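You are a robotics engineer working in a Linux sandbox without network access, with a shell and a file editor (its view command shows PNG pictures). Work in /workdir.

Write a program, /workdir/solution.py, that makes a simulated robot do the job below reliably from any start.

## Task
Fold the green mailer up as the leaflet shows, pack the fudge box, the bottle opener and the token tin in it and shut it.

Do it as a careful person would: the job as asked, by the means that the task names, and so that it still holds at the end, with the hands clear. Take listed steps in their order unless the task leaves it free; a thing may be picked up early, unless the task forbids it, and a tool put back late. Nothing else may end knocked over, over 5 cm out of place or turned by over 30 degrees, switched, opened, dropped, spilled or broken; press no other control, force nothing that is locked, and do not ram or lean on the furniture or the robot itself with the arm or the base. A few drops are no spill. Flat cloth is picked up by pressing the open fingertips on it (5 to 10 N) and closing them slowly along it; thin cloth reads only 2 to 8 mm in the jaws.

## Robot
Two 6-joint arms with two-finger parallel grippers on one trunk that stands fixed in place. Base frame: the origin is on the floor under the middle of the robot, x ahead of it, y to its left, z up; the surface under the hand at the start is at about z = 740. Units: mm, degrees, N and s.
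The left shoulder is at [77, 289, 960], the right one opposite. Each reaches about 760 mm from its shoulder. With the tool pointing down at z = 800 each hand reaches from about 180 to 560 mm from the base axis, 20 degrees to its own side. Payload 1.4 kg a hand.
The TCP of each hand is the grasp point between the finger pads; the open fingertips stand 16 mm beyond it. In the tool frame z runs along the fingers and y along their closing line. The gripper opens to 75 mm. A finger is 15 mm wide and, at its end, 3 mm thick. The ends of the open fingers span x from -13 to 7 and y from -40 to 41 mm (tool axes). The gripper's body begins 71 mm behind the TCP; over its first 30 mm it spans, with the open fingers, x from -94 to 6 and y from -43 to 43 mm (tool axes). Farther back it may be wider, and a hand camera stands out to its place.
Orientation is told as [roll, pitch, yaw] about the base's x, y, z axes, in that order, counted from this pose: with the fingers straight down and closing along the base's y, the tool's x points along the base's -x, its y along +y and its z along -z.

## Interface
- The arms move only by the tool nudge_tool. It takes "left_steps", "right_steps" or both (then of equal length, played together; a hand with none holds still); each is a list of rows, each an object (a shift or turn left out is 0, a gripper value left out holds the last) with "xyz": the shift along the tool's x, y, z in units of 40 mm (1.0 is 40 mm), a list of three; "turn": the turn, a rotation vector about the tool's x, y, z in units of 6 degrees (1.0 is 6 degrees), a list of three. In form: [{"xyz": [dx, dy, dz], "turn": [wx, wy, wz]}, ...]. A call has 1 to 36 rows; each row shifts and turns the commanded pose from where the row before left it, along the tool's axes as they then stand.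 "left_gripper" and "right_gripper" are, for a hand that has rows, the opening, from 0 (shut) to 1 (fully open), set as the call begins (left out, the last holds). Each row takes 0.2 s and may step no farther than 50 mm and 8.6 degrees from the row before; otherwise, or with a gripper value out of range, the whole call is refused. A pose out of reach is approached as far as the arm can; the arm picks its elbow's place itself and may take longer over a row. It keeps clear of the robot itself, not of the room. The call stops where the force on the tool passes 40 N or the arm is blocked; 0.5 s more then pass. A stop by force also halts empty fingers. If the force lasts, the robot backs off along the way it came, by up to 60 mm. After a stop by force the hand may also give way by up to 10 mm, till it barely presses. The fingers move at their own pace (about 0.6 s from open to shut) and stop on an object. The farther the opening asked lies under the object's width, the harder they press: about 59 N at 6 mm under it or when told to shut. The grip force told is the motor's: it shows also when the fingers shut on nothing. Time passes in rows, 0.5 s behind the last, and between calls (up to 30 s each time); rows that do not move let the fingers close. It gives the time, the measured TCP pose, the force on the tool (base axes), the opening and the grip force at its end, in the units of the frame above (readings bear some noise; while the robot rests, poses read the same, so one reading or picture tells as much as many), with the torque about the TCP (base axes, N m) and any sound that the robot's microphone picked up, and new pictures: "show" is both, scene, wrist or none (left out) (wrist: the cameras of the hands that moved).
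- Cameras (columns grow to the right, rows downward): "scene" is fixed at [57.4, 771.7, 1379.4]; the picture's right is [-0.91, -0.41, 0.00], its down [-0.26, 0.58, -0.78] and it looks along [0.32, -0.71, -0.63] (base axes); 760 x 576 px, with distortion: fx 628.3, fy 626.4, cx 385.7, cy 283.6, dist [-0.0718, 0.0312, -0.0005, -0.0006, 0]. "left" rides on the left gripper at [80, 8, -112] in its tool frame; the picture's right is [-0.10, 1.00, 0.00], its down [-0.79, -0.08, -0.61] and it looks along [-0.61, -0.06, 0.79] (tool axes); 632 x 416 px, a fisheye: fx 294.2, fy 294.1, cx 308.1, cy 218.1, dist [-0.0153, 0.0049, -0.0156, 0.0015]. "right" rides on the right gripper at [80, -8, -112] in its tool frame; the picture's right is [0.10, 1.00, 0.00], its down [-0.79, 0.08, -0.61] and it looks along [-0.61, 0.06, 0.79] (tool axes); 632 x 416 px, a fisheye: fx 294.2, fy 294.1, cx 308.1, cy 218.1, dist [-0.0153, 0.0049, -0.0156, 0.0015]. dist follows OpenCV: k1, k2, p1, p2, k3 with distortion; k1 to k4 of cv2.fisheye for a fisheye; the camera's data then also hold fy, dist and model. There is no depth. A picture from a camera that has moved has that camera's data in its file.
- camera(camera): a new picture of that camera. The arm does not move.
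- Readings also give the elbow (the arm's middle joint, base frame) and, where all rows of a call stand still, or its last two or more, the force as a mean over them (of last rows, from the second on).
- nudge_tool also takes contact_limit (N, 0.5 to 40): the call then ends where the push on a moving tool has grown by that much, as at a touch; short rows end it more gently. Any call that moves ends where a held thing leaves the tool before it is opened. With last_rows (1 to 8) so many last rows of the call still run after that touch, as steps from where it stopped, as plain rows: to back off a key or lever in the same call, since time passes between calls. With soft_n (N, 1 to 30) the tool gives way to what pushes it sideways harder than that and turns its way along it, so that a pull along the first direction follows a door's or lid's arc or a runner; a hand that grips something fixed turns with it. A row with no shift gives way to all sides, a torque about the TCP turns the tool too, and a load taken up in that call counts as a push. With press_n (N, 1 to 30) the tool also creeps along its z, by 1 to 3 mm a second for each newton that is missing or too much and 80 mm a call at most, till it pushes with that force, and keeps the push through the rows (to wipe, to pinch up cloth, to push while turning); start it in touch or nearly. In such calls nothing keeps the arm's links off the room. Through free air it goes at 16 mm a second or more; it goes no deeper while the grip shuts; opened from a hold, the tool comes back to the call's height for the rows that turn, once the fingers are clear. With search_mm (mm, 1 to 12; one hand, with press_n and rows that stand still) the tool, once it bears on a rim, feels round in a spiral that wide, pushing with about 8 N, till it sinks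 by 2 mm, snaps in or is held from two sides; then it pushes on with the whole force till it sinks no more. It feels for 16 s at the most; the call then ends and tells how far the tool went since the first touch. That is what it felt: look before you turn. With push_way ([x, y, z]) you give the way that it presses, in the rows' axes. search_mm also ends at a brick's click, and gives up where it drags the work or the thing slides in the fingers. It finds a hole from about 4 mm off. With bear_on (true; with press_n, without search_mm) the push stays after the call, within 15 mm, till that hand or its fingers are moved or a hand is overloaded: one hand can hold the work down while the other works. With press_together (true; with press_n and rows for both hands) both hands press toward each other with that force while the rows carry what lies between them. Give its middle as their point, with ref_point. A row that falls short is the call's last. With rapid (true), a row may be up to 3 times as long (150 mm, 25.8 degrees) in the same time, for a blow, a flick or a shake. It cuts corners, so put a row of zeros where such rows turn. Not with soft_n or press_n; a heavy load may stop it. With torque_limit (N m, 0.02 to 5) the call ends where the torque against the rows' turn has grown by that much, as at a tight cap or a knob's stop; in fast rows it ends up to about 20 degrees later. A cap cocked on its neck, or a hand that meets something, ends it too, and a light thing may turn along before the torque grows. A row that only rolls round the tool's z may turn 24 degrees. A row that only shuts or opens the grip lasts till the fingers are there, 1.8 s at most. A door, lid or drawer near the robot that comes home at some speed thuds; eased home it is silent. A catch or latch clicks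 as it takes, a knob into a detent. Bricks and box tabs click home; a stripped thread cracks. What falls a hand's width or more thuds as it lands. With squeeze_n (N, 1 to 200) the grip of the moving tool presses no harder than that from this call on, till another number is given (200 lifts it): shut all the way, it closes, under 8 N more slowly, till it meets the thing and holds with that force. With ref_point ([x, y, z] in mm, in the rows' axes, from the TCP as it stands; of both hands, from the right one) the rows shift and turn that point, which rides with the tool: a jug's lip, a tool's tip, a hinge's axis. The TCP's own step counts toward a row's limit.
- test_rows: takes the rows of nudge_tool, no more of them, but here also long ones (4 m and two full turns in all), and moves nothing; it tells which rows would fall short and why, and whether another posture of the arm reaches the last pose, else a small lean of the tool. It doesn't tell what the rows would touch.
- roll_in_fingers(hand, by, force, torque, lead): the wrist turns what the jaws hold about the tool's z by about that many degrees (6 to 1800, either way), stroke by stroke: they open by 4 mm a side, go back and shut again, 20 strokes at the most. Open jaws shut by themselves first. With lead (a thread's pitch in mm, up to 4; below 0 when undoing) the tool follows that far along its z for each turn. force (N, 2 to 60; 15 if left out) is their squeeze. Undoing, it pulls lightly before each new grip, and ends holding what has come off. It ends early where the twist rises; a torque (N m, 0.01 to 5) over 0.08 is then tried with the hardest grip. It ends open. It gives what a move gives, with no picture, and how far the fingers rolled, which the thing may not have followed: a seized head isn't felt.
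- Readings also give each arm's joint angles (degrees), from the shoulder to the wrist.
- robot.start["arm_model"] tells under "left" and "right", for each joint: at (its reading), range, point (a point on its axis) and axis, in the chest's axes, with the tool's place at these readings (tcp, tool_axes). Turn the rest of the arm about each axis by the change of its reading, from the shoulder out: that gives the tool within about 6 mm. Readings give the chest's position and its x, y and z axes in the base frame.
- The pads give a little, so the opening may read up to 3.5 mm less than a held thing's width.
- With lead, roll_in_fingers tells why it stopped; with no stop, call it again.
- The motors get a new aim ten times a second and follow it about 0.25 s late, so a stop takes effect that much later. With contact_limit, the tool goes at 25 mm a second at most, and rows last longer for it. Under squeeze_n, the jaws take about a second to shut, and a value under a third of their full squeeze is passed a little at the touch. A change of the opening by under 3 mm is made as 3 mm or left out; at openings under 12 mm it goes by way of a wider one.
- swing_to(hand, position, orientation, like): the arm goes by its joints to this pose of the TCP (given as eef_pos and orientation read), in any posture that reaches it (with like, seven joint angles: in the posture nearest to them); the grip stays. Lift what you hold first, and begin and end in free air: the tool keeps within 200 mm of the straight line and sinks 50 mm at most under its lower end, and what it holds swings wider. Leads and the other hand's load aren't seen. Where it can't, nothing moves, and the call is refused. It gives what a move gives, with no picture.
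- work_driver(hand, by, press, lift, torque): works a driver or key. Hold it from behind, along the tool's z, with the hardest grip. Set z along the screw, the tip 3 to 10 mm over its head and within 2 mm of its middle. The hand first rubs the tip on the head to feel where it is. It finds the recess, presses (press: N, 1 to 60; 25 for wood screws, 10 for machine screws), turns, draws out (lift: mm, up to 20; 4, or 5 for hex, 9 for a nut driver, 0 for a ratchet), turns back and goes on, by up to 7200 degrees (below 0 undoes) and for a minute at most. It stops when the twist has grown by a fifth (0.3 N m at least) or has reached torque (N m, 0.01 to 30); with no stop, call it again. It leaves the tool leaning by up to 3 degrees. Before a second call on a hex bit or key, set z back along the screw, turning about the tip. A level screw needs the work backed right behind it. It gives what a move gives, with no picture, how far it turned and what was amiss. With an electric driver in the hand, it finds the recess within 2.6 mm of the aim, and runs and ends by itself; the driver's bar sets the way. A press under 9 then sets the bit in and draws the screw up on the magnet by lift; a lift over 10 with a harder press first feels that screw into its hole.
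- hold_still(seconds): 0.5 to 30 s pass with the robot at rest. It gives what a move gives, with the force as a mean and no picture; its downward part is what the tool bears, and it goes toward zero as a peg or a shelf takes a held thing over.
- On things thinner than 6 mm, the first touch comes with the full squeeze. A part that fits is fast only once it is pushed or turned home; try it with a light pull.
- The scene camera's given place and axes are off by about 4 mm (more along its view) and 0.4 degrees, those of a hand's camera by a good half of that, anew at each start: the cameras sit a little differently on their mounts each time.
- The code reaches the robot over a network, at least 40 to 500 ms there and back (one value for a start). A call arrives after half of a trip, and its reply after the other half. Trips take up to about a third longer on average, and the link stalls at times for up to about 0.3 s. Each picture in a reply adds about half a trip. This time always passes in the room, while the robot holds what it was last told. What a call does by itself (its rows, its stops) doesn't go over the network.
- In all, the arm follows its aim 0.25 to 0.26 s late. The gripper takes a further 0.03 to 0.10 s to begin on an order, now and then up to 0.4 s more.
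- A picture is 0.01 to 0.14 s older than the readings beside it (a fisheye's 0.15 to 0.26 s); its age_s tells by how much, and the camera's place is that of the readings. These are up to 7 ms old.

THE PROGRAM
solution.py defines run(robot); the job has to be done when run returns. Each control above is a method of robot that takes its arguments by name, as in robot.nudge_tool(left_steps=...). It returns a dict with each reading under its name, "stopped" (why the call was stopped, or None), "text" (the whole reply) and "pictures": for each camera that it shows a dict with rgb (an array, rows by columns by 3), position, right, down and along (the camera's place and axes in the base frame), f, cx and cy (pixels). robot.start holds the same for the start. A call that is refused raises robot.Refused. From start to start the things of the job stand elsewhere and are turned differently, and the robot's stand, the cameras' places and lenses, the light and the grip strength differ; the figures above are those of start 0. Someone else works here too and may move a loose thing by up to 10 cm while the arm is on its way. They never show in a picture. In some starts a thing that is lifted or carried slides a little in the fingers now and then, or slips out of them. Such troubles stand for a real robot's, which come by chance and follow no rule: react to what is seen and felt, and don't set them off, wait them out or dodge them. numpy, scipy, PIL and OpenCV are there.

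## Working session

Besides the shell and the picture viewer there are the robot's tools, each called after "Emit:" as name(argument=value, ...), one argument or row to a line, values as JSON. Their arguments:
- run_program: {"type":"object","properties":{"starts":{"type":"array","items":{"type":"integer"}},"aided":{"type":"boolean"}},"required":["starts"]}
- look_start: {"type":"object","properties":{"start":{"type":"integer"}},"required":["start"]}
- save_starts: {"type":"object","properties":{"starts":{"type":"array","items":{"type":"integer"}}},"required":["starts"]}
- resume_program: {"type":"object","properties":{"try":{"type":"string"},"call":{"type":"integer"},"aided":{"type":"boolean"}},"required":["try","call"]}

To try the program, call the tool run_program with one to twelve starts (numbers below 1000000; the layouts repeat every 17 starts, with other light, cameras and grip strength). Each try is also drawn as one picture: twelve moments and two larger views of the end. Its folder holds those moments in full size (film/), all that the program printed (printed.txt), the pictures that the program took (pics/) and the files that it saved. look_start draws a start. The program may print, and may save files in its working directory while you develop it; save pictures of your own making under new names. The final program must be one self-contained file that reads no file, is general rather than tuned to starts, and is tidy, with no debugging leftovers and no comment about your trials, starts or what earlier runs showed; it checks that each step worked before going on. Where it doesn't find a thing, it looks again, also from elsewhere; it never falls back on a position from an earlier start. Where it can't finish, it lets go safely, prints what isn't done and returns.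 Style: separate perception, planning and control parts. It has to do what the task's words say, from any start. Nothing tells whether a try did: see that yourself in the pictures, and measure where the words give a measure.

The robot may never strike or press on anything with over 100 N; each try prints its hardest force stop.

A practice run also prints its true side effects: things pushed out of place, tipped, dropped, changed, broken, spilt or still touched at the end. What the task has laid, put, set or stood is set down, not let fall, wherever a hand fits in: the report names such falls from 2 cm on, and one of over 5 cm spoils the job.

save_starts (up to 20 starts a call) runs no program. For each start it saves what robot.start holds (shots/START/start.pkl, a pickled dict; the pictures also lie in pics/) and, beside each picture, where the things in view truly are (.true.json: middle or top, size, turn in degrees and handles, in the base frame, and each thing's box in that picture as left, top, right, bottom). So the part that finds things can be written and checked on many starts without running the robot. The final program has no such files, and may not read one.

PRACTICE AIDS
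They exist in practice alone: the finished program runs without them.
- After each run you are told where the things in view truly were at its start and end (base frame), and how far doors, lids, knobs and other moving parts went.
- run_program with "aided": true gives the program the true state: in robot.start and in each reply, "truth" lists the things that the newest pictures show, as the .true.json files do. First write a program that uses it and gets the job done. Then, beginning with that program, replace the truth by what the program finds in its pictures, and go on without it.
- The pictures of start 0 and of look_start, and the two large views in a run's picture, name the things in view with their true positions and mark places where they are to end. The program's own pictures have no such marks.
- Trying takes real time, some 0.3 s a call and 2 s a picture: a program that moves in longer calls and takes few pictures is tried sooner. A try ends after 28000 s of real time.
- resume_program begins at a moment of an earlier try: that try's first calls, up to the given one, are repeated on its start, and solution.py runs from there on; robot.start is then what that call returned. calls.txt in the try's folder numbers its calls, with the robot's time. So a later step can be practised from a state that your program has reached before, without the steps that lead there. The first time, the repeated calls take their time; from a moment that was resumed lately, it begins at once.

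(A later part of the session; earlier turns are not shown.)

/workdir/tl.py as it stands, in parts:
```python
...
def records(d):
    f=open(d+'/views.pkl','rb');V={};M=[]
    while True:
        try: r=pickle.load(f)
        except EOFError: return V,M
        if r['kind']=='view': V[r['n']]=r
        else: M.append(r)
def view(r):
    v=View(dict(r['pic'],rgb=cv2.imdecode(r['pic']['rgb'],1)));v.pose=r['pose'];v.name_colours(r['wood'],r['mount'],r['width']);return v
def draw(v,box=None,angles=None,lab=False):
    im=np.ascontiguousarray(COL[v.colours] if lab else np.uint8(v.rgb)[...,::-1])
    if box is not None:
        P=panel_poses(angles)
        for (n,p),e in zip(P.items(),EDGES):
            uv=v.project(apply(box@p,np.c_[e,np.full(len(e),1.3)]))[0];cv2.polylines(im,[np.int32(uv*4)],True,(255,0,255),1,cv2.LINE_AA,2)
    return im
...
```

```bash
cd /workdir; cat src/f_ctl.py src/f_plan.py
```

```text
# ======================================================================
# Control: the arms, commanded in true room coordinates
# ======================================================================

TIP = np.array([0.0, 0, 16])   # the shut fingertips in the tool's frame
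HAND_BALLS = np.array([[-25, 0, -35, 25], [-43, 25, -85, 30], [-43, -25, -85, 30], [-70, 0, -85, 28],
                       [85, 0, -118, 28], [-43, 0, -166, 45]], float)   # middle and radius, in the tool's frame
STAND = np.array([[0, 0, 835], [163, 440, 20]])                         # middle and half size
FORCE_STEP = 7.0   # a push changes by no more than this from row to row


class Trouble(Exception):
    """A step did not work."""


def wrenches(forces):
    """Forces, with a torque of zero where none is given."""
    forces = np.atleast_2d(forces)
    return np.pad(forces, ((0, 0), (0, 6 - forces.shape[1])))


class Arm:
    def __init__(self, name, start):
        self.name = name
        self.chain = Chain(start["arm_model"][name], np.array(start["chest position"]))
        self.errors = ERROR_MEAN.copy()
        self.outward = 1 if name == "left" else -1
        self.sightings, self.tips, self.wood = [], [], None
        self.heading = np.zeros(6)
        self.push = np.zeros(6)   # the force and torque that the present aim is meant to give
        self.lags = np.array([-FRICTION_LAG, FRICTION_LAG])
        self.run_up = np.zeros(6)
        self.take(start)
        self.aim, self.aim_q, self.goal_q = self.reading, self.q, self.q
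        self.mount = self.nominal_mount = inv(self.reading) @ View(start["pictures"][name]).pose

    def take(self, reply):
        turn = Rotation.from_euler("xyz", reply[self.name + "_orientation"], degrees=True).as_matrix()
        self.reading = frame(turn @ DOWN, reply[self.name + "_eef_pos"])
        self.q = self.chain.solve(self.reading, np.array(reply[self.name + "_joint angles"])[JOINTS])[0]
        self.force = np.array(reply.get(self.name + "_mean force", reply[self.name + "_wrist_force"]))
        self.width = reply[self.name + "_gripper_width"]

    @property
    def link_q(self):
        """The links' angles: the motors' angles less the play in the gears."""
        return self.q - BACKLASH * np.clip((self.aim_q - self.q) / FRICTION_LAG, -1, 1)

    @property
    def pose(self):
        """Where the fingertips truly are."""
        return self.chain.true_pose(self.link_q, self.errors) @ shift(*TIP)

    @property
    def goal(self):
        """Where the fingertips were last sent."""
        return self.chain.true_pose(self.goal_q, self.errors) @ shift(*TIP)

    def camera_at(self, q):
        return self.chain.true_pose(q, self.errors) @ self.mount

    def easy_lean(self, points, more=0):
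        """The lean toward the shoulder that brings points on the table well within reach."""
        home = self.chain.points[0, :2] - np.asarray(points)[..., :2]
        return unit(home) * (more + np.maximum(0, np.linalg.norm(home, axis=-1, keepdims=True) - 440) * 0.23)

    def bearing(self, point):
        """The direction from the shoulder to a point."""
        x, y = np.asarray(point)[:2] - self.chain.points[0, :2]
        return np.degrees(np.arctan2(y, x))

    def posture(self, poses):
        """Joint angles for fingertip poses, found from the arm's middle posture, and by how much each is missed."""
        return self.chain.solve(poses @ shift(*-TIP), MIDDLE_POSTURE, self.errors)

    def ease(self, poses, obstacles=None):
        """How far from joint limits (degrees), the stand and obstacles (mm) the poses are; below 0 they won't do."""
        q, miss = self.posture(poses)
        limits = np.minimum(q - self.chain.limits[:, 0], self.chain.limits[:, 1] - q).min(-1)
        tool = self.chain.read_pose(q)
        balls = (tool[..., None, :3, :3] @ HAND_BALLS[:, :3, None])[..., 0] + tool[..., None, :3, 3]
        stand = (np.linalg.norm(np.maximum(0, np.abs(balls - STAND[0]) - STAND[1]), axis=-1) - HAND_BALLS[:, 3]).min(-1)
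        room = limits + 99 if obstacles is None else (distances(balls, obstacles) - HAND_BALLS[:, 3]).min(-1)
        return np.minimum.reduce([limits - 5, stand - 26, room - 12]) - 10 * (miss > 1) * miss

    def joints_for(self, poses):
        """Joint angles along a way of fingertip poses, from the present posture on, and by how much each is missed."""
        q, miss = self.chain.solve(poses @ shift(*-TIP), self.goal_q, self.errors)
        for _ in range(4):
            first = (miss > 1).argmax()
            if first:
                q[first:], miss[first:] = self.chain.solve(poses[first:] @ shift(*-TIP), q[first - 1], self.errors)
        return q, miss

    def plan(self, poses, forces):
        """Joint aims that follow the poses in spite of friction, and push with the forces."""
        q, miss = self.joints_for(poses)
        if miss.max() > 5:
            raise Trouble(f"the {self.name} hand cannot reach {np.round(poses[miss.argmax(), :3, 3])}")
        jacobian = self.chain.jacobian(q, TIP) * np.repeat([np.degrees(1e-3), 1], 3)[:, None]
        aims = []
        for row, extra in zip(q, (jacobian * forces[..., None]).sum(1) / STIFFNESS):
            moved = row - self.goal_q
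            self.heading = np.clip(self.heading + moved / 0.15, -1, 1)
            self.run_up = np.where(moved * self.run_up >= 0, self.run_up + moved, moved)
            aims.append(row + self.lead(self.heading) + extra)
            self.goal_q = row
        self.push = forces[-1]
        return np.array(aims)

    def lead(self, heading):
        """How far the aim has to run ahead of joints that move this way."""
        return self.lags.mean(0) + heading * ((self.lags[1] - self.lags[0]) / 2 + BACKLASH)

    def learn_lags(self):
        """After a free move, note how far each joint that ran a good way stayed behind its aim."""
        for way, sign in enumerate((-1, 1)):
            lag = sign * np.clip(sign * (self.aim_q - self.q), 0.3 * FRICTION_LAG, 1.7 * FRICTION_LAG)
            self.lags[way] += np.where(sign * self.run_up > 3, 0.25 * (lag - self.lags[way]), 0)

    def correction(self):
        """A joint aim that takes each joint the rest of the way to its goal."""
        miss = self.goal_q - self.link_q
        lag = self.aim_q - self.q
        far = np.abs(miss) > 0.15
        onward = lag * np.sign(miss) > 0.6 * FRICTION_LAG
        aim = np.where(onward, self.aim_q + 0.8 * miss, self.goal_q + self.lead(0.8 * np.sign(miss)))
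        self.heading = np.where(far, np.sign(miss), self.heading)
        return np.where(far, aim, self.aim_q)


class Rig:
    """Both arms."""

    def __init__(self, robot):
        self.robot = robot
        self.left, self.right = Arm("left", robot.start), Arm("right", robot.start)
        self.arms = [self.left, self.right]
        self.reply = robot.start
        self.load = None   # what is being carried
        self.clicks = 0

    def take(self, reply):
        self.reply = reply
        self.clicks += str(reply.get("heard")).count("click")
        for arm in self.arms:
            arm.take(reply)

    def send(self, aims, grips=None, **options):
        """Play joint aims, {arm: rows}."""
        count = max(len(a) for a in aims.values())
        tracks = {arm: np.vstack([arm.aim_q, a] + [a[-1:]] * (count - len(a))) for arm, a in aims.items()}
        strides = np.array([gap(p[1:], p[:-1]) for p in (arm.chain.read_pose(t) for arm, t in tracks.items())])
        parts = np.maximum(np.linalg.norm(strides[..., :3], axis=-1) / 45, np.linalg.norm(strides[..., 3:], axis=-1) / 8)
        times = np.concatenate([i + np.arange(1, n + 1) / n for i, n in enumerate(parts.max(0).astype(int) + 1)])
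        while len(times):
            call = dict(options)
            for arm, track in tracks.items():
                q = np.array([np.interp(times[:36], np.arange(count + 1), joint) for joint in track.T]).T
                poses = arm.chain.read_pose(q)
                steps = inv(np.concatenate([[arm.aim], poses[:-1]])) @ poses
                call[arm.name + "_steps"] = [{"xyz": (s[:3, 3] / 40).tolist(), "turn": (unrot(s) / 6).tolist()}
                                             for s in steps]
                if grips and arm in grips:
                    call[arm.name + "_gripper"] = float(np.clip(grips[arm] / 75, 0, 1))
                arm.aim, arm.aim_q = poses[-1], q[-1]
            self.take(self.robot.nudge_tool(**call))
            times = times[36:]
            if self.reply["stopped"] or "short by" in self.reply["text"]:
                log("STOP", self.reply["stopped"], [l for l in self.reply["text"].split("\n") if "short" in l])
                return self.recover(tracks, grips, options)

    def recover(self, tracks, grips, options):
        """A stop cancels the aims of both arms. Fingers that merely slid off the card go on; all else is trouble."""
        reason = self.reply["stopped"] or "a hand fell short of its pose"
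        done = sum(np.abs(track[1:] - arm.q).sum(1) for arm, track in tracks.items()).argmin()
        rest = {arm: tracks[arm][1 + done:] if arm in tracks else arm.aim_q[None] for arm in self.arms}
        wishes = {arm: (arm.goal_q, arm.push) for arm in self.arms}
        for arm in self.arms:
            self.anchor(arm)
        if self.load or "left the tool" not in reason:
            raise Trouble(reason)
        for arm in self.arms:
            arm.goal_q, arm.push = wishes[arm]
        self.send({arm: np.vstack([np.linspace(arm.q, rows[0], 3, endpoint=False), rows]) for arm, rows in rest.items()}, grips, **options)

    def anchor(self, arm):
        """After a stop, give the arm a known aim again: the pose that it is in."""
        arm.aim, arm.aim_q, arm.goal_q, arm.push = arm.reading, arm.q, arm.q, np.zeros(6)
        turn = Rotation.from_matrix(arm.aim[:3, :3] @ DOWN).as_euler("xyz", degrees=True)
        try:
            self.take(self.robot.swing_to(hand=arm.name, position=arm.aim[:3, 3].tolist(), orientation=turn.tolist()))
        except self.robot.Refused as e:
            log("refused", e)

    def move(self, paths, speed=150, push=None, grips=None, wait=0, rest=1, **options):
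        """Take the fingertips through poses, {arm: poses}, in step with each other. push: {arm: force or forces}."""
        ways = {arm: np.concatenate([[arm.goal], np.reshape(p, (-1, 4, 4))]) for arm, p in paths.items()}
        legs = np.array([gap(w[1:], w[:-1]) for w in ways.values()])
        lengths = np.maximum(np.linalg.norm(legs[..., :3], axis=-1), 4 * np.linalg.norm(legs[..., 3:], axis=-1)).max(0)
        marks = np.concatenate([[0], np.cumsum(lengths + 1e-3)])
        pushes = {arm: wrenches((push or {}).get(arm, np.zeros(3))) + np.zeros((len(lengths), 1)) for arm in ways}
        ramp = int(max(np.linalg.norm((pushes[arm][0] - arm.push)[:3]) for arm in ways) / FORCE_STEP)
        count, wait = int(marks[-1] / (0.2 * speed)) + 1, max(wait, ramp)
        at = np.interp(np.arange(1 - wait, count + 1) / count * marks[-1], marks, np.arange(len(marks)))
        leg = np.minimum(at.astype(int), len(lengths) - 1)
        aims = {}
        for (arm, way), steps in zip(ways.items(), legs):
            poses = nudged(way[leg], steps[leg] * (at - leg)[:, None])
            forces = pushes[arm][leg]
            forces[:ramp] = np.linspace(arm.push, forces[0], ramp + 2)[1:-1]
            rows = arm.plan(poses, forces)
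            aims[arm] = np.vstack([rows] + [rows[-1:]] * rest)
        self.send(aims, grips, **options)
        if rest >= 2 and not push:
            for arm in aims:
                arm.learn_lags()

    def travel(self, goals, speed=220, rest=2, **options):
        """Straight through free air to poses, {arm: pose}, turning the hand the way that its joints allow."""
        paths = {}
        for arm, goal in goals.items():
            by_joints = arm.chain.true_pose(np.linspace(arm.goal_q, arm.posture(goal)[0], 9)[1:], arm.errors) @ shift(*TIP)
            by_joints[-1] = goal
            straight = frame(by_joints[:, :3, :3], np.linspace(arm.goal[:3, 3], goal[:3, 3], 9)[1:])
            paths[arm] = straight if arm.joints_for(straight)[1].max() < 1 else by_joints
        self.move(paths, speed, rest=rest, **options)

    def press(self, forces, first=0.08):
        """Lean on what the fingertips touch, building the forces up gently."""
        shares = [s for s in (0.08, 0.16, 0.3, 0.6, 1, 1) if s >= first]
        self.send({arm: arm.plan(np.array([arm.goal] * len(shares)), arm.push + np.outer(shares, wrenches(force) - arm.push))
                   for arm, force in forces.items()})

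    def settle(self, *arms, within=1.2, tries=3):
        """Bring free hands the last millimetres to their goals."""
        for _ in range(tries):
            off = [arm for arm in arms if np.linalg.norm(arm.pose[:3, 3] - arm.goal[:3, 3]) > within]
            if off:
                self.send({arm: np.array([arm.correction()] * 2) for arm in off})

    def grip(self, widths, **options):
        self.send({arm: arm.aim_q[None] for arm in widths}, widths, **options)

    def look(self, arm):
        """A new picture from a hand's camera, placed by the error model."""
        self.seen = self.robot.camera(camera=arm.name)
        view = View(self.seen["pictures"][arm.name])
        view.arm, view.q, view.pose = arm, arm.link_q, arm.camera_at(arm.link_q)
        arm.wood = view.name_colours(arm.wood, arm.mount, arm.width)
        return view


def hand(point, yaw=0, lean=(0, 0)):
    """A fingertip pose: fingers down, the hand's bulk toward yaw, then the wrist leant over toward lean (x, y)."""
    return frame(rot(np.asarray(lean, float) @ [[0, 1, 0], [-1, 0, 0]]) @ rot([0, 0, yaw]) @ DOWN, point)


class Bench:
    """The mailer's frame; with side -1 it is mirrored, so that one plan serves both ends."""

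    def __init__(self, box, side=1, slack=1.0):
        self.frame = box @ np.diag([side, 1.0, 1, 1])
        self.slack = np.array([slack, 1])   # the share of each lean that is used
        self.flip = np.diag([1, side, 1.0, 1])

    def place(self, poses):
        return self.frame @ np.asarray(poses) @ self.flip

    def hand(self, points, yaw, lean=(0, 0)):
        return self.place(hand(points, yaw, self.slack * lean))

    def vector(self, v):
        return np.asarray(v, float) @ self.frame[:3, :3].T

    def wrench(self, force, lever):
        force = self.vector(force)
        return np.concatenate([force, np.cross(self.vector(lever), force) / 1000])

    def tip(self, arm):
        return apply(inv(self.frame), arm.pose[:3, 3])


# ======================================================================
# Planning
# ======================================================================

HOVER = shift(0, 0, -60)   # where a hand waits before it goes for a thing
CARRY_HEIGHT = 42


def distances(points, others):
    """From each point to the nearest of the others."""
    return spatial.cKDTree(others).query(points)[0]


def panel_edges(box, angles):
    """Points along the edges of the mailer's panels."""
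    poses = panel_poses(angles)
    outlines = [apply(box @ poses[name], np.pad(panel[3], ((0, 0), (0, 1)))) for name, panel in PANELS.items()]
    return np.vstack([np.linspace(o, np.roll(o, 1, 0), 6).reshape(-1, 3) for o in outlines])


class Zone:
    """The convex part of the table that spans some points."""

    def __init__(self, points):
        self.sides = spatial.ConvexHull(points[:, :2]).equations

    def distance(self, points):
        return (points[..., :2] @ self.sides[:, :2].T + self.sides[:, 2]).max(-1)


def sideways_pose(table):
    """Where the long walls are folded: the lid lies to the robot's left."""
    return flat_pose(min(max(table.far - 245, table.near + 105), 425), 0, 0)


def square_pose(table):
    """Where all later steps are done: the front wall faces the robot."""
    return flat_pose(np.clip(table.near + 85, 405, 430), 0, -90)


def turning_way(box, table, count=25):
    """Poses that lead the flat blank to its sideways pose, clear of the leaflet."""
    shares, target = np.linspace(0, 1, count), sideways_pose(table)
    x, y = np.linspace(box[:2, 3], target[:2, 3], count).T
    yaw = (1 - shares) * (wrap(yaw_of(box) + 45) - 45)
    over = np.array([apply(pose, RIM)[:, 0].max() for pose in flat_pose(x, y, yaw)]) - (table.far - 8)
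    return flat_pose(x - np.maximum(0, over - max(0, over[0]) * (1 - shares)), y, yaw)


def work_zone(box, table):
    """What the mailer and the hands will sweep over until the packing."""
    for_hands = [apply(sideways_pose(table), [[-20, 420, 0], [110, 420, 0]]),
                 apply(square_pose(table), [[x, y, 0] for x in (-335, 335) for y in (-75, 100)])]
    return Zone(np.vstack([apply(pose, RIM) for pose in turning_way(box, table)] + for_hands))


def drag_spots(boxes, table):
    """A spot on the flat card for each hand: far apart, on the table and in reach all the way."""
    grid = np.mgrid[-210:211:15, -105:271:15].reshape(2, -1).T
    ring = 14 * np.array([[1, 0], [0, 1], [-1, 0], [0, -1]])
    spots = np.array([[*p, BOARD] for p in grid if on_blank(p + ring).all()])
    tracks = np.array([apply(box, spots)[:, :2] for box in boxes])
    on_base = (np.abs(spots[:, :2]) < [110, 70]).all(1)
    worth = []
    for side in (1, -1):
        far = np.linalg.norm(tracks - [60, 300 * side], axis=-1).max(0)
        worth.append(-2 * np.maximum(0, far - 500) - 60 * on_base - 1000 * (tracks[..., 0].min(0) < max(table.near + 30, 305)))
    apart = np.minimum((tracks[:, :, None, 1] - tracks[:, None, :, 1]).min(0), 300)
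    left, right = np.unravel_index((apart + worth[0][:, None] + worth[1] - 0.01 * np.abs(spots).sum(1)).argmax(), apart.shape)
    return spots[left], spots[right]


def plan_turn(arms, box, target):
    """The first arm that can, and its poses that lead the mailer by the front wall toward a target, as far as one grip reaches."""
    boxes = blend(box, target, np.linspace(0, 1, 13))
    ways = np.array([boxes @ hand([along, -61, 42], yaw, (lean, -2)) for along in (35, -35) for yaw in (0, 180) for lean in (0, 10, -10)])
    for arm in arms:
        ease = np.minimum.accumulate(np.minimum(arm.ease(ways), arm.ease(shift(0, 0, 85) @ ways)), axis=1)
        best = np.clip(ease, 0, 25).sum(1) + 1000 * (ease > 0).sum(1)
        if best.max() >= 2000:
            return arm, ways[best.argmax(), ease[best.argmax()] > 0]
    raise Trouble("the front wall is out of reach")


def free_spot(item, arm, table, zone, others):
    """The best place for an item: on the open table, outside the zone, handy for the arm, with a clear way to it."""
    home, here = arm.chain.points[0, :2], item.pose[:2, 3]
    spots = np.mgrid[290:541:12, -540:541:12].reshape(2, -1).T.astype(float)
    spots = spots[(spots[:, 1] * home[1] > 0) & (table.room(spots) > item.radius + 10)]
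    if not len(spots):
        raise Trouble("there is no free place on the table")
    way = distances(np.linspace(here, spots, 12)[1:], others).min(0)
    worth = (2 * np.minimum(zone.distance(spots) - item.radius, 15)
             + np.minimum(distances(spots, others) - item.radius, 40) + 0.3 * np.minimum(way - item.radius, 5)
             - 0.5 * np.maximum(0, np.linalg.norm(spots - home, axis=1) - 420) - 0.3 * np.maximum(0, 330 - spots[:, 0])
             - 0.02 * np.linalg.norm(spots - here, axis=1))
    return spots[worth.argmax()]


def plan_drag(arm, item, spot, obstacles):
    """Fingertip poses that pull an item toward a spot by its top."""
    start = item.pose[:2, 3]
    end = start + (spot - start) * min(1, 160 / np.linalg.norm(spot - start))
    track = np.linspace([*start, TABLE_Z + item.height + 3], [*end, TABLE_Z + item.height + 3], 5)
    options = [(turn, more) for turn in (0, -45, 45, -90, 90) for more in (0, 8, -12, -24, -38)]
    ways = np.array([hand(track, arm.bearing(start) + turn, arm.easy_lean(track, more)) for turn, more in options]) @ shift(-5, 0, 0)
    ease = np.minimum(arm.ease(ways, obstacles).min(1), arm.ease(ways[:, 0] @ HOVER, obstacles))
    best = (np.minimum(ease, 8) - np.abs(options) @ [0.01, 0.1]).argmax()
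    if ease[best] < -5:
        raise Trouble(f"the {item.name} is out of reach")
    return ways[best]


def plan_carry(arm, item, grips, targets, obstacles, bulk=None):
    """The grip and the target pose that suit the arm best, or None; bulk is the way the hand has to face at the target."""
    picks = item.pose @ grips
    at_pick = arm.ease(np.array([picks @ HOVER, picks, shift(0, 0, CARRY_HEIGHT) @ picks]), obstacles).min(0)
    places = targets[:, None] @ grips
    usable = np.broadcast_to(at_pick > 0, places.shape[:2]).copy()
    if bulk is not None:
        usable &= -places[..., :3, 0] @ bulk > 0.99
    if not usable.any():
        return None
    target, grip = np.nonzero(usable)
    ease = np.minimum(np.minimum(at_pick[grip], arm.ease(places[usable], obstacles if bulk is None else None)), 25)
    best = (ease - 10 * np.linalg.norm(grips[grip, :2, 2], axis=1) - 0.1 * target).argmax()
    return (grips[grip[best]], targets[target[best]]) if ease[best] > 0 else None
```

```bash
cd /workdir; cat src/c_cam.py; cat tl.py vis.py; ls runs/054_start102/ runs/054_start102/pics | head -30; ls runs/054_start102/pics | wc -l
```

```text
# ======================================================================
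# Perception: cameras and colours
# ======================================================================

UNSEEN, WOOD, GREEN, CREAM, BROWN, RED, GREY = range(7)
# colour, then log(red / green) and log(green / blue) beyond those of the table
PALETTE = np.array([[WOOD, 0, 0], [WOOD, .06, .18], [WOOD, .12, .36], [WOOD, -.04, -.11], [GREEN, -.6, -.12],
                    [CREAM, -.17, -.15], [BROWN, .23, .08], [BROWN, .16, -.08], [RED, .6, -.3], [RED, .25, -.35],
                    [GREY, -.13, -.28], [GREY, -.25, -.42], [GREY, -.35, -.3]])
FINGER = np.array([[8, -1, 17], [-14, -1, 17], [8, 4, 17], [8, 23, -44], [8, -1, -71], [8, 23, -71], [-90, -1, -53], [-90, 23, -53]])
PALM = np.array([[x, y, z] for x in (-96, 8) for y in (-62, 62) for z in (-69, -112)])
FINGER_CORNERS = np.array([[6.5, -39, 15], [6.5, 39, 15]])


class View:
    """A picture from a hand's camera; pose is the camera's frame (right, down, along)."""

    def __init__(self, picture):
        self.rgb = np.asarray(picture["rgb"], np.float32)
        self.focal = np.array([picture["f"], picture.get("fy", picture["f"])])
        self.centre = np.array([picture["cx"], picture["cy"]])
        self.dist = np.array(picture.get("dist", np.zeros(4)), float)
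        axes = Rotation.from_matrix(np.array([picture[k] for k in ("right", "down", "along")]).T).as_matrix()
        self.pose = frame(axes, picture["position"])
        self.colours = self.greenness = None

    def project(self, points, pose=None):
        """The pixels of points, and which of them are in the picture."""
        pose = self.pose if pose is None else pose
        x, y, z = np.moveaxis((np.asarray(points, float) - pose[..., None, :3, 3]) @ pose[..., :3, :3], -1, 0)
        k, r = self.dist, np.hypot(x, y) + 1e-9
        angle = np.arctan2(r, z)
        a = np.minimum(angle, 1.3) ** 2
        scale = angle * (1 + a * (k[0] + a * (k[1] + a * (k[2] + a * k[3])))) / r
        uv = np.stack([x * scale, y * scale], -1) * self.focal + self.centre
        return uv, (angle < 1.05) & np.all((uv > 2) & (uv < np.array(self.rgb.shape[1::-1]) - 3), -1)

    def colours_at(self, points):
        uv, seen = self.project(points)
        return sample(self.colours, uv, cv2.INTER_NEAREST) * seen

    def name_colours(self, wood, mount, opening):
        """Give each pixel its colour's name, except on the hand itself. Returns the table's tint, judged here if None."""
        logs = np.log(cv2.GaussianBlur(self.rgb, (0, 0), 1) + 3)
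        tint = logs[..., :2] - logs[..., 1:]
        clear = np.uint8(logs.max(-1) > 2.9)
        for part in (PALM, FINGER + [0, opening / 2, 0], (FINGER + [0, opening / 2, 0]) * [1, -1, 1]):
            points = np.linspace(part[:, None], part, 6).reshape(-1, 3)
            hull = cv2.convexHull(np.int32(self.project(points, mount)[0]))
            cv2.polylines(cv2.fillConvexPoly(clear, hull, 0), [hull], True, 0, 5)
        if wood is None:
            wood = np.median(tint[(tint > [0.2, 0.45]).all(-1) & (logs[..., 1] > 3.5) & (clear > 0)], 0)
        tint -= wood
        nearest = (tint @ np.float32(PALETTE[:, 1:].T) - np.float32((PALETTE[:, 1:] ** 2).sum(1) / 2)).argmax(-1)
        self.colours, self.greenness = np.uint8(PALETTE[:, 0])[nearest] * clear, -tint[..., 0]
        return wood


def sample(image, uv, how=cv2.INTER_LINEAR):
    uv = np.float32(uv)
    return cv2.remap(image, uv[..., 0], uv[..., 1], how).reshape(uv.shape[:-1] + image.shape[2:])


def finger_tips(view, mount):
    """Pixels of the two open fingertips, near where the camera's nominal mount puts them; None if unclear."""
    found = []
    for side in (-1, 1):
        tip, inside = view.project([FINGER_CORNERS[(side + 1) // 2], [-6, side * 39, -14]], mount)[0]
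        corner = np.round(tip).astype(int) - 30
        patch = cv2.GaussianBlur(view.rgb[corner[1]:corner[1] + 90, corner[0]:corner[0] + 60], (0, 0), 0.6)
        u, v = np.round(inside).astype(int) - corner
        finger = np.median(patch[v - 3:v + 4, u - 3:u + 4].reshape(-1, 3), 0)
        around = patch[12:18, 18:42].reshape(-1, 3)
        contrast = np.median(around, 0) - finger
        share = (patch - finger) @ contrast / (contrast @ contrast + 1e-6)
        if np.linalg.norm(contrast) < 20 or share[12:18, 18:42].std() > 0.15:
            return None
        labels = ndimage.label(ndimage.binary_opening(share < 0.5, np.ones((2, 2))))[0]
        rows, cols = np.nonzero((labels == labels[v, u]) & (labels > 0))
        if not len(rows):
            return None
        near = rows < rows.min() + 4
        seen = corner + [cols[near].mean(), rows[near].mean() - 2]
        if np.linalg.norm(seen - tip) > 14:
            return None
        found.append(seen)
    return np.array(found)
import sys,pickle,glob,time;sys.path.insert(0,'/tmp')
from lib import *
np.set_printoptions(precision=1,suppress=True,linewidth=170)
COL=np.array([[0,0,0],[60,130,200],[60,160,40],[180,255,255],[255,0,255],[0,0,255],[160,160,160]],np.uint8)
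def survey(d):
    S=pickle.load(open(d+'/views.pkl','rb'));T={};V=[];wood={}
    for s in S:
        for t in s['truth'] or []: T[t['name']]=t
    st=pickle.load(open('shots/0/start.pkl','rb'))
    for s in S[1:]:
        v=View(s['pic']);v.pose=s['pose'];v.arm=s['arm'];wood[v.arm]=v.name_colours(wood.get(v.arm),Arm(v.arm,st).mount,75);V.append(v)
    return V,T
def records(d):
    f=open(d+'/views.pkl','rb');V={};M=[]
    while True:
        try: r=pickle.load(f)
        except EOFError: return V,M
        if r['kind']=='view': V[r['n']]=r
        else: M.append(r)
def view(r):
    v=View(dict(r['pic'],rgb=cv2.imdecode(r['pic']['rgb'],1)));v.pose=r['pose'];v.name_colours(r['wood'],r['mount'],r['width']);return v
def draw(v,box=None,angles=None,lab=False):
    im=np.ascontiguousarray(COL[v.colours] if lab else np.uint8(v.rgb)[...,::-1])
    if box is not None:
        P=panel_poses(angles)
        for (n,p),e in zip(P.items(),EDGES):
            uv=v.project(apply(box@p,np.c_[e,np.full(len(e),1.3)]))[0];cv2.polylines(im,[np.int32(uv*4)],True,(255,0,255),1,cv2.LINE_AA,2)
    return im
def misses(v,box,angles,scale=2):
    s=Silhouette(v);st=np.array([*box[:2,3],yaw_of(box)]+[angles[k] for k in CREASES]);pa,pt,rim,way,m=s.pairs(mailer_poses(st))
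    im=draw(v);x0,y0=np.maximum(0,s.rim.min(0)-15).astype(int);x1,y1=(s.rim.max(0)+15).astype(int)
    im=cv2.resize(np.uint8(np.clip(im*1.4,0,255)),None,fx=scale,fy=scale,interpolation=cv2.INTER_CUBIC);P=panel_poses(angles)
    for (n,p),e in zip(P.items(),EDGES):
        uv=v.project(apply(box@p,np.c_[e,np.full(len(e),1.3)]))[0];cv2.polylines(im,[np.int32((uv+.5)*4*scale)],True,(255,0,255),1,cv2.LINE_AA,2)
    uv=v.project(place_points(mailer_poses(st),pa,pt))[0]
    for a,b,k in zip(uv,rim,m):
        if k>2: cv2.line(im,tuple(np.int32((a+.5)*scale).tolist()),tuple(np.int32((b+.5)*scale).tolist()),(255,255,0),1)
    out=np.zeros((300*scale,320*scale,3),np.uint8);c=im[y0*scale:y1*scale,x0*scale:x1*scale][:300*scale,:320*scale];out[:c.shape[0],:c.shape[1]]=c;return out
"""vis.py RUN STAGEPREFIX [n]: draws the fit (red) and the truth (blue) on the colour names"""
import sys;sys.path.insert(0,'/workdir');from tl import *
import lib
d=glob.glob('/workdir/runs/'+sys.argv[1]+'*')[0];V,M=records(d)
ms=[m for m in M if m['stage'][:2]==sys.argv[2]];m=ms[int(sys.argv[3]) if len(sys.argv)>3 else -1]
vs=[view(V[n]) for n in m['views']];r=measure_mailer(vs,m['box'],m['angles'],m['changes'],0.33)
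def st(b,a): return np.array([*b[:2,3],yaw_of(b)]+[a.get(k,m['angles'][k]) for k in CREASES])
out=[]
for v in vs:
    im=cv2.resize(np.uint8(v.rgb)[...,::-1],None,fx=1.5,fy=1.5)
    for s,c in ((st(m['M'],m['A']),(255,80,0)),)+(((st(*r),(0,0,255)),) if r else ()):
        uv,seen=v.project(place_points(mailer_poses(s),EDGE_PANEL,EDGE_POINTS))
        for p in uv[seen]: cv2.circle(im,tuple(np.int32(p*1.5)),1,c,-1)
    for p in Silhouette(v).rim: cv2.circle(im,tuple(np.int32(p*1.5)),1,(0,255,255),-1)
    out.append(im)
cv2.imwrite('/tmp/v.png',np.hstack(out))
print(m['changes'],{k:(round(r[1][k]),round(m['A'][k])) for k in m['A']})
runs/054_start102/:
00_clear_the_space.pkl
01_turn_the_blank.pkl
02_loosen_the_front_wall.pkl
03_loosen_the_tuck.pkl
04_raise_the_back_wall.pkl
05_raise_the_front_wall.pkl
06_turn_the_mailer.pkl
07_fold_the_left_ears.pkl
08_fold_the_right_ears.pkl
09_roll_the_right_side.pkl
10_roll_the_left_side.pkl
11_pack_the_fudge_box.pkl
12_pack_the_bottle_opener.pkl
13_pack_the_token_tin.pkl
calls.txt
film
film.png
log.txt
pics
printed.txt
solution.py
views.pkl

runs/054_start102/pics:
000_left.json
000_left.png
000_right.json
000_right.png
000_scene.json
350
```

```bash
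cd /workdir; cat x/dbg.py x/dev.py mk; grep -n "^approach\|^spot [a-z]\|^in box\|^in hand" runs/054_start9*/log.txt runs/053_*/log.txt | cut -c1-150
```

```text
import pickle, json, os, sys, time
LOG=open('log.txt','w')
def _f(x):
    if isinstance(x,np.ndarray): return np.round(x.astype(float),1).tolist()
    if isinstance(x,(float,np.floating)): return round(float(x),2)
    if isinstance(x,dict): return {k:_f(v) for k,v in x.items()}
    if isinstance(x,(list,tuple)): return [_f(v) for v in x]
    return x
def log(*a): print(*[_f(x) for x in a],file=LOG,flush=True)
def tru(reply):
    o={}
    for t in reply.get('truth',[]):
        n=t['name'].replace('green mailer ','').replace('left','L').replace('right','R').replace(' wall','')
        if 'now' in t: o[n]=t['now'] if abs(t["now"])>1.2 else None
        elif n=='green mailer': o['M']=t['centre']+[t['yaw'],t['tilt']]
    return ' '.join(f'{k}={v}' for k,v in sorted(o.items()) if v is not None)
JOB=None;DRY=globals().get('DRY',False);TRUTH={};GAUGE=np.eye(4);NV=[0]
TN={'front':'front wall','back':'back wall','lid':'lid','tuck':'tuck flap'}
for _s,_n in((-1,'left'),(1,'right')):
    for _k,_v in{'front ear':'front ear','back ear':'back ear','outer':'outer wall','top':'wall top','inner':'inner wall','wing':'lid wing'}.items(): TN[_k,_s]=f'{_n} {_v}'
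def short(k): return k if isinstance(k,str) else 'LxR'[k[1]+1]+''.join(w[0] for w in k[0].split())
def tpose(n):
    t=TRUTH.get(n);return None if t is None else GAUGE@flat_pose(*t['centre'][:2],t['yaw'])
def tangles(): return {k:TRUTH['green mailer '+v]['now'] for k,v in TN.items() if 'green mailer '+v in TRUTH}
def note(t,arm=None,bench=None):
    rig=JOB.rig;x=[]
    if arm:
        B=bench.frame[:3,:3].T
        x=[bench.tip(arm),'lag',B@gap(arm.goal,arm.pose)[:3],'w',arm.width,'F',[int(np.linalg.norm(a.force)) for a in rig.arms]]
    log(round(rig.reply['t'],1),t,*x,tru(rig.reply))
    if any(x['name']=='green mailer' and x['centre'][2]<700 for x in rig.reply.get('truth',[])): raise Fatal('fell')
class Fatal(Exception): pass
def note_item(item):
    p=tpose(item.name)
    if p is not None: log('   item err',item.name,gap(item.pose,p)[[0,1,5]],'z',TRUTH[item.name]['centre'][2],'tilt',TRUTH[item.name]['tilt'])
_take=Rig.take
def _t(self,reply):
    _take(self,reply)
    for l in reply.get('text','').split('\n'):
        if l.strip() and not l.startswith(('t:','left','right','chest','truth','stops so','stopped in')) and not DRY: log('  TXT',reply.get('t'),l[:150])
Rig.take=_t
_look=Rig.look;SAVED=open('views.pkl','wb');LOOKS=[]
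def _l(self,arm):
    v=_look(self,arm);TRUTH.update({t['name']:t for t in self.seen.get('truth',[])});NV[0]+=1;v.n=NV[0];v.truth={t['name']:t for t in self.seen.get('truth',[])}
    if not DRY:
        pickle.dump(dict(kind='view',n=NV[0],t=self.reply['t'],arm=arm.name,pose=v.pose,q=v.q,wood=arm.wood,mount=arm.mount,width=arm.width,truth=self.seen.get('truth'),gauge=GAUGE,
            pic=dict(self.seen['pictures'][arm.name],rgb=cv2.imencode('.png',np.uint8(v.rgb),[cv2.IMWRITE_PNG_COMPRESSION,1])[1])),SAVED);SAVED.flush()
    return v
Rig.look=_l
_measure=Scout.measure
def _m(self,views,changes,most=0.25):
    TRUTH.clear();[TRUTH.update(v.truth) for v in views];LOOKS[:]=[v.n for v in views];box,angles=self.box,dict(self.angles);t0=time.process_time()
    if DRY: self.angles.update(changes)
    ok=_measure(self,views,changes,most);M,A=tpose('green mailer'),tangles()
    if DRY: self.box,self.angles=box,{**angles,**changes}
    pickle.dump(dict(kind='measure',views=list(LOOKS),box=box,angles=angles,changes=changes,M=M,A=A,stage=STAGE[0]),SAVED);SAVED.flush()
    log(round(self.rig.reply['t'],1),'SEEN' if ok else 'UNSEEN',self.box[:2,3],round(yaw_of(self.box),1),' '.join(f'{short(k)}:{self.angles[k]:.0f}' for k in CREASES if k in changes or abs(self.angles[k]-angles[k])>3),f'cpu {time.process_time()-t0:.1f}')
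    if M is not None:
        e=gap(self.box,M)[[0,1,5]];bad={short(k):(round(self.angles[k]),round(a)) for k,a in A.items() if abs(self.angles[k]-a)>3}
        log('   ERR',e,bad)
        if TRUTH['green mailer']['centre'][2]<700: raise Fatal('fell')
        if OVERRIDE:
            if np.abs(e).max()>4 or not ok: self.box=M;log('   override pose')
            for k,a in A.items():
                if abs(self.angles[k]-a)>6 or not ok: self.angles[k]=a
            return True
    return ok
Scout.measure=_m;STAGE=['']
def run(robot):
    global JOB,GAUGE
    if FROM:
        S=pickle.load(open(FROM,'rb'));rig=Rig.__new__(Rig);rig.robot=robot;rig.reply=robot.start;rig.load=None;rig.clicks=0;job=Job(rig)
        for i,n in enumerate(('left','right')):
            a=Arm.__new__(Arm);a.__dict__=S['arms'][i];c=Chain.__new__(Chain);c.__dict__=a.chain;a.chain=c;setattr(rig,n,a)
        rig.arms=[rig.left,rig.right];job.__dict__.update(S['job']);GAUGE=S['gauge'];job.table=Table.__new__(Table);job.table.__dict__=S['table']
        for it,p in zip(job.items,S['poses']): it.pose=p
    else: job=Job(Rig(robot));rig=job.rig
    JOB=job
    if DRY: robot.sync(rig)
    def mark(n):
        STAGE[0]=n
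        pickle.dump(dict(arms=[dict(a.__dict__,chain=a.chain.__dict__) for a in rig.arms],job={k:v for k,v in job.__dict__.items() if k not in('rig','items','table')},
            poses=[i.pose for i in job.items],table=job.table.__dict__,gauge=GAUGE,t=rig.reply['t']),open(n.replace(' ','_')+'.pkl','wb'))
        log('==',n,rig.reply['t'])
    n='survey'
    try:
        if not FROM:
            job.survey();M=tpose('green mailer')
            if M is not None: GAUGE=job.box@inv(M)
            log('SURVEY',job.box[:2,3],yaw_of(job.box),'gauge',gap(GAUGE,np.eye(4))[[0,1,5]],job.table.__dict__)
            for it in job.items: note_item(it)
        on=not FROM
        for i,st in enumerate(job.stages()):
            on=on or i==FIRST
            if on:
                n=f'{i:02d} {st.name}';mark(n);job.achieve(st)
                if i==LAST: break
        mark('99 end');print('done',round(rig.reply['t']))
    except (Trouble,Fatal) as e: log('FAILED',n,e);print('failed',n,e)
#!/usr/bin/env python3
"""./mk RUN_startS|-START FIRST LAST [free] [nodry]: stages by number; free = no override by the truth"""
import sys,glob,os,pickle,subprocess
os.chdir('/workdir');run,first,last=sys.argv[1],int(sys.argv[2]),int(sys.argv[3]);frm=None
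if run[0]=='-': start=int(run[1:] or 16)
else:
    r,_,s=run.partition(':');d=glob.glob(f'/workdir/runs/{int(r):03d}_start{s}*')[0];start=int(d.split('start')[1])
    frm=(glob.glob(f'{d}/{first:02d}_*.pkl') or [d+'/99_end.pkl'])[0]
    t=pickle.load(open(frm,'rb'))['t'];C=[l.split() for l in open(d+'/calls.txt') if l.split() and l.split()[0].isdigit()]
    c=min(C,key=lambda c:abs(float(c[1])-t));print('resume',os.path.basename(d),'call',c[0],'t',t,c[1],os.path.basename(frm))
src=''.join(open(f).read() for f in sorted(glob.glob('src/[a-y]_*.py')))
open('/tmp/lib.py','w').write(src+'\ndef log(*a): pass\n')
open('solution.py','w').write(src+open('x/dbg.py').read()+f'FROM={frm!r};FIRST={first!r};LAST={last!r};OVERRIDE={"free" not in sys.argv}\n'+open('x/dev.py').read())
if 'nodry' not in sys.argv: print(subprocess.run(['python3','dry.py',str(start%17)],capture_output=True,text=True,stdin=subprocess.DEVNULL,).stdout[-4500:])
runs/054_start91/log.txt:46:spot fudge box 0.77 [335.0, 457.7] 66.0
runs/054_start91/log.txt:47:spot bottle opener 0.71 [320.6, -304.2] 150.0
runs/054_start91/log.txt:48:spot token tin 0.87 [601.0, -91.0] 0.0
runs/054_start91/log.txt:55:approach bottle opener 0.74 [2.6, -1.5, 0.0, 0.0, 0.0, -2.0]
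runs/054_start91/log.txt:63:approach token tin 0.9 [2.0, 0.0, 0.0, 0.0, 0.0, 0.0]
runs/054_start91/log.txt:336:approach fudge box 0.79 [0.8, 1.8, 0.0, 0.0, 0.0, 0.0]
runs/054_start91/log.txt:340:in hand 0.54 [5.0, -2.0, -0.0, -0.0, -0.0, -2.0]
runs/054_start91/log.txt:347:in box 0.76 [-30.0, 20.0, 2.6] 2.0
runs/054_start91/log.txt:353:approach bottle opener 0.76 [-2.4, -2.1, 0.0, 0.0, 0.0, 0.0]
runs/054_start91/log.txt:357:in hand 0.44 [-0.0, -2.0, 0.0, 0.0, 0.0, 0.0]
runs/054_start91/log.txt:364:in box 0.56 [-18.0, -22.0, 2.6] 0.0
runs/054_start91/log.txt:370:approach token tin 0.87 [-2.0, -1.0, 0.0, 0.0, 0.0, 0.0]
runs/054_start91/log.txt:374:in hand 0.68 [-0.0, 0.0, 0.0, -0.0, 0.0, -0.0]
runs/054_start91/log.txt:381:in box 0.68 [54.5, 18.2, 2.6] 100.0
runs/054_start92/log.txt:46:spot fudge box 0.84 [527.8, 229.8] 84.0
runs/054_start92/log.txt:47:spot bottle opener 0.63 [705.7, -282.2] 92.0
runs/054_start92/log.txt:48:spot token tin 0.94 [431.0, -357.0] 0.0
runs/054_start92/log.txt:55:approach token tin 0.82 [-3.0, 0.0, 0.0, 0.0, 0.0, 0.0]
runs/054_start92/log.txt:63:approach fudge box 0.8 [2.9, -1.3, 0.0, 0.0, 0.0, 0.0]
runs/054_start92/log.txt:345:approach fudge box 0.77 [-6.5, 4.7, 0.0, 0.0, 0.0, 0.0]
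runs/054_start92/log.txt:349:in hand 0.57 [3.0, -2.0, 0.0, -0.0, -0.0, -2.0]
runs/054_start92/log.txt:356:in box 0.81 [-28.0, 25.0, 2.6] 2.0
runs/054_start92/log.txt:363:approach bottle opener 0.59 [7.2, -5.8, 0.0, 0.0, 0.0, -2.0]
runs/054_start92/log.txt:369:approach bottle opener 0.1 [-56.1, -44.7, 0.0, 0.0, 0.0, 140.0]
runs/054_start92/log.txt:370:spot bottle opener 0.65 [707.3, -286.5] 92.0
runs/054_start92/log.txt:375:approach bottle opener 0.62 [7.0, -0.8, 0.0, 0.0, 0.0, -2.0]
runs/054_start92/log.txt:381:approach bottle opener 0.61 [-12.1, -21.0, 0.0, 0.0, 0.0, 82.0]
runs/054_start92/log.txt:387:approach bottle opener 0.72 [4.8, -1.7, 0.0, 0.0, 0.0, 0.0]
runs/054_start92/log.txt:394:approach bottle opener 0.76 [-6.8, 2.0, 0.0, 0.0, 0.0, 0.0]
runs/054_start92/log.txt:398:in hand 0.48 [-3.0, -0.0, 0.0, -0.0, 0.0, -2.0]
runs/054_start92/log.txt:405:in box 0.54 [-22.0, -24.0, 2.6] 4.0
runs/054_start92/log.txt:411:approach token tin 0.81 [-1.0, 3.0, 0.0, 0.0, 0.0, 0.0]
runs/054_start92/log.txt:415:in hand 0.63 [0.0, -2.0, 0.0, 0.0, -0.0, -0.0]
runs/054_start92/log.txt:422:in box 0.6 [50.2, 19.5, 2.6] 100.0
runs/054_start93/log.txt:46:spot fudge box 0.86 [370.4, 350.8] 40.0
runs/054_start93/log.txt:47:spot bottle opener 0.67 [456.9, -389.7] -28.0
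runs/054_start93/log.txt:48:spot token tin 0.93 [403.0, -213.0] 0.0
runs/054_start93/log.txt:55:approach fudge box 0.86 [0.8, 0.6, 0.0, 0.0, 0.0, 0.0]
runs/054_start93/log.txt:63:approach token tin 0.87 [2.0, 2.0, 0.0, 0.0, 0.0, 0.0]
runs/054_start93/log.txt:341:approach fudge box 0.86 [-2.1, 0.9, 0.0, 0.0, 0.0, 0.0]
runs/054_start93/log.txt:345:in hand 0.62 [7.0, 0.0, 0.0, 0.0, 0.0, 0.0]
runs/054_start93/log.txt:352:in box 0.8 [-27.0, 21.0, 2.6] -2.0
runs/054_start93/log.txt:358:approach bottle opener 0.71 [-0.4, 1.4, 0.0, 0.0, 0.0, 2.0]
runs/054_start93/log.txt:362:in hand 0.46 [5.0, -2.0, -0.0, -0.0, 0.0, -4.0]
runs/054_start93/log.txt:369:in box 0.46 [-18.0, -26.0, 2.6] -176.0
runs/054_start93/log.txt:375:approach token tin 0.86 [-2.0, 0.0, 0.0, 0.0, 0.0, 0.0]
runs/054_start93/log.txt:379:in hand 0.65 [1.0, -0.0, 0.0, 0.0, 0.0, -0.0]
runs/054_start93/log.txt:386:in box 0.68 [52.8, 17.4, 2.6] 120.0
runs/053_start85/log.txt:44:spot fudge box 0.79 [231.0, 335.7] 70.0
runs/053_start85/log.txt:45:spot bottle opener 0.61 [482.9, -295.5] -36.0
runs/053_start85/log.txt:46:spot token tin 0.65 [194.0, -226.0] 0.0
runs/053_start85/log.txt:53:approach fudge box 0.79 [-2.2, -0.3, 0.0, 0.0, 0.0, 0.0]
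runs/053_start85/log.txt:61:approach bottle opener 0.75 [1.6, -1.2, 0.0, 0.0, 0.0, -2.0]
runs/053_start85/log.txt:338:approach fudge box 0.77 [-0.5, -1.3, 0.0, 0.0, 0.0, 0.0]
runs/053_start85/log.txt:342:in hand 0.46 [6.0, 0.0, 0.0, -0.0, 0.0, -0.0]
runs/053_start85/log.txt:349:in box 0.8 [-29.0, 20.0, 2.6] 0.0
runs/053_start85/log.txt:355:approach bottle opener 0.76 [-2.4, -3.2, 0.0, 0.0, 0.0, 0.0]
runs/053_start85/log.txt:359:in hand 0.45 [1.0, -1.0, -0.0, 0.0, 0.0, -2.0]
runs/053_start85/log.txt:366:in box 0.39 [-18.0, -25.0, 2.6] 180.0
runs/053_start85/log.txt:367:spot bottle opener 0.39 [404.7, 8.7] 80.0
runs/053_start85/log.txt:368:spot bottle opener 0.36 [398.2, 27.5] 88.0
runs/053_start85/log.txt:369:spot bottle opener 0.24 [656.3, -8.9] -88.0
runs/053_start85/log.txt:370:spot bottle opener 0.22 [657.8, -81.6] 94.0
runs/053_start85/log.txt:371:spot bottle opener 0.43 [391.8, 4.1] 92.0
runs/053_start85/log.txt:372:spot bottle opener 0.35 [396.6, 21.8] 88.0
runs/053_start87/log.txt:46:spot fudge box 0.67 [504.2, 327.4] 6.0
runs/053_start87/log.txt:47:spot bottle opener 0.7 [511.0, -338.0] 176.0
runs/053_start87/log.txt:48:spot token tin 0.88 [357.0, -218.0] 0.0
runs/053_start87/log.txt:55:approach bottle opener 0.79 [0.0, 0.0, 0.0, 0.0, 0.0, 0.0]
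runs/053_start87/log.txt:63:approach fudge box 0.74 [-0.1, 1.0, 0.0, 0.0, 0.0, 2.0]
runs/053_start87/log.txt:71:approach token tin 0.87 [1.0, -1.0, 0.0, 0.0, 0.0, 0.0]
runs/053_start87/log.txt:404:approach fudge box 0.74 [-1.0, -0.1, 0.0, 0.0, 0.0, 0.0]
runs/053_start87/log.txt:408:in hand 0.5 [6.0, 0.0, 0.0, 0.0, 0.0, -0.0]
runs/053_start87/log.txt:415:in box 0.77 [-30.0, 17.0, 2.6] 0.0
runs/053_start87/log.txt:421:approach bottle opener 0.8 [-2.9, 2.2, 0.0, 0.0, 0.0, 0.0]
runs/053_start87/log.txt:425:in hand 0.49 [-2.0, -1.0, 0.0, 0.0, 0.0, -0.0]
runs/053_start87/log.txt:432:in box 0.54 [-15.0, -24.0, 2.6] -0.0
runs/053_start87/log.txt:438:approach token tin 0.88 [-2.0, 1.0, 0.0, 0.0, 0.0, 0.0]
runs/053_start87/log.txt:442:in hand 0.67 [0.0, 2.0, 0.0, 0.0, -0.0, -0.0]
runs/053_start87/log.txt:449:in box 0.7 [53.0, 21.0, 2.6] 100.0
runs/053_start88/log.txt:46:spot fudge box 0.78 [434.9, 442.9] 76.0
runs/053_start88/log.txt:47:spot bottle opener 0.6 [511.0, -346.0] -176.0
runs/053_start88/log.txt:48:spot token tin 0.93 [312.0, -320.0] 0.0
runs/053_start88/log.txt:55:approach fudge box 0.83 [-0.5, -1.9, 0.0, 0.0, 0.0, 0.0]
runs/053_start88/log.txt:63:approach bottle opener 0.67 [-1.1, 1.9, 0.0, 0.0, 0.0, -2.0]
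runs/053_start88/log.txt:71:approach token tin 0.88 [2.0, 2.0, 0.0, 0.0, 0.0, 0.0]
runs/053_start88/log.txt:352:approach fudge box 0.83 [-0.7, 5.3, 0.0, 0.0, 0.0, 0.0]
runs/053_start88/log.txt:359:approach fudge box 0.59 [58.4, -9.5, 0.0, 0.0, 0.0, 2.0]
runs/053_start88/log.txt:364:approach fudge box 0.82 [0.8, -1.2, 0.0, 0.0, 0.0, -2.0]
runs/053_start88/log.txt:368:in hand 0.59 [5.0, -2.0, -0.0, 0.0, 0.0, -2.0]
runs/053_start88/log.txt:375:in box 0.81 [-30.0, 21.0, 2.6] 2.0
runs/053_start88/log.txt:381:approach bottle opener 0.72 [-2.1, 1.9, 0.0, 0.0, 0.0, 0.0]
runs/053_start88/log.txt:385:in hand 0.46 [-3.0, -2.0, 0.0, 0.0, -0.0, 2.0]
runs/053_start88/log.txt:392:in box 0.49 [-16.0, -24.0, 2.6] -2.0
runs/053_start88/log.txt:398:approach token tin 0.86 [-3.0, 1.0, 0.0, 0.0, 0.0, 0.0]
runs/053_start88/log.txt:402:in hand 0.67 [0.0, 1.0, 0.0, -0.0, -0.0, 0.0]
runs/053_start88/log.txt:409:in box 0.7 [54.3, 19.2, 2.6] 100.0
runs/053_start90/log.txt:46:spot fudge box 0.75 [390.8, 457.8] -18.0
runs/053_start90/log.txt:47:spot bottle opener 0.75 [438.8, -269.5] -106.0
runs/053_start90/log.txt:48:spot token tin 0.87 [626.0, -95.0] 0.0
runs/053_start90/log.txt:55:approach fudge box 0.81 [0.0, 0.0, 0.0, 0.0, 0.0, 0.0]
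runs/053_start90/log.txt:63:approach bottle opener 0.75 [-0.8, -2.9, 0.0, 0.0, 0.0, 0.0]
runs/053_start90/log.txt:71:approach token tin 0.88 [-1.0, 5.0, 0.0, 0.0, 0.0, 0.0]
runs/053_start90/log.txt:344:approach fudge box 0.75 [-11.4, 48.9, 0.0, 0.0, 0.0, 2.0]
runs/053_start90/log.txt:349:approach fudge box 0.81 [-3.3, 17.6, 0.0, 0.0, 0.0, 0.0]
runs/053_start90/log.txt:353:in hand 0.58 [3.0, -1.0, 0.0, 0.0, 0.0, -2.0]
runs/053_start90/log.txt:360:in box 0.78 [-28.0, 21.0, 2.6] 2.0
runs/053_start90/log.txt:366:approach bottle opener 0.76 [-1.8, -2.6, 0.0, 0.0, 0.0, 0.0]
runs/053_start90/log.txt:370:in hand 0.53 [0.0, -0.0, 0.0, -0.0, -0.0, -2.0]
runs/053_start90/log.txt:377:in box 0.57 [-19.0, -23.0, 2.6] -0.0
runs/053_start90/log.txt:383:approach token tin 0.81 [-4.0, -1.0, 0.0, 0.0, 0.0, 0.0]
runs/053_start90/log.txt:387:in hand 0.62 [0.0, 1.0, 0.0, -0.0, 0.0, 0.0]
runs/053_start90/log.txt:394:in box 0.64 [54.2, 20.2, 2.6] 100.0
```

```bash
cd /workdir; cat > /tmp/a.py <<'E'
import sys;sys.path.insert(0,'/workdir');from tl import *
V,M=records('/workdir/runs/054_start102')
ns=[n for n,r in V.items() if 806<r['t']<843]
print([(n,round(V[n]['t']),V[n]['arm']) for n in ns])
vs=[view(V[n]) for n in (ns[0],ns[2],ns[10],ns[0])]
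ims=[np.hstack([draw(v),draw(v,lab=True)]) for v in vs[:3]]
cv2.imwrite('/tmp/v.png',np.vstack(ims))
E
python3 /tmp/a.py
```

```text
[(69, 811, 'right'), (70, 814, 'left'), (71, 814, 'right'), (72, 818, 'left'), (73, 818, 'right'), (74, 823, 'left'), (75, 823, 'right'), (76, 830, 'left'), (77, 830, 'right'), (78, 836, 'left'), (79, 836, 'right'), (80, 839, 'left'), (81, 839, 'right'), (82, 843, 'left'), (83, 843, 'right')]
```

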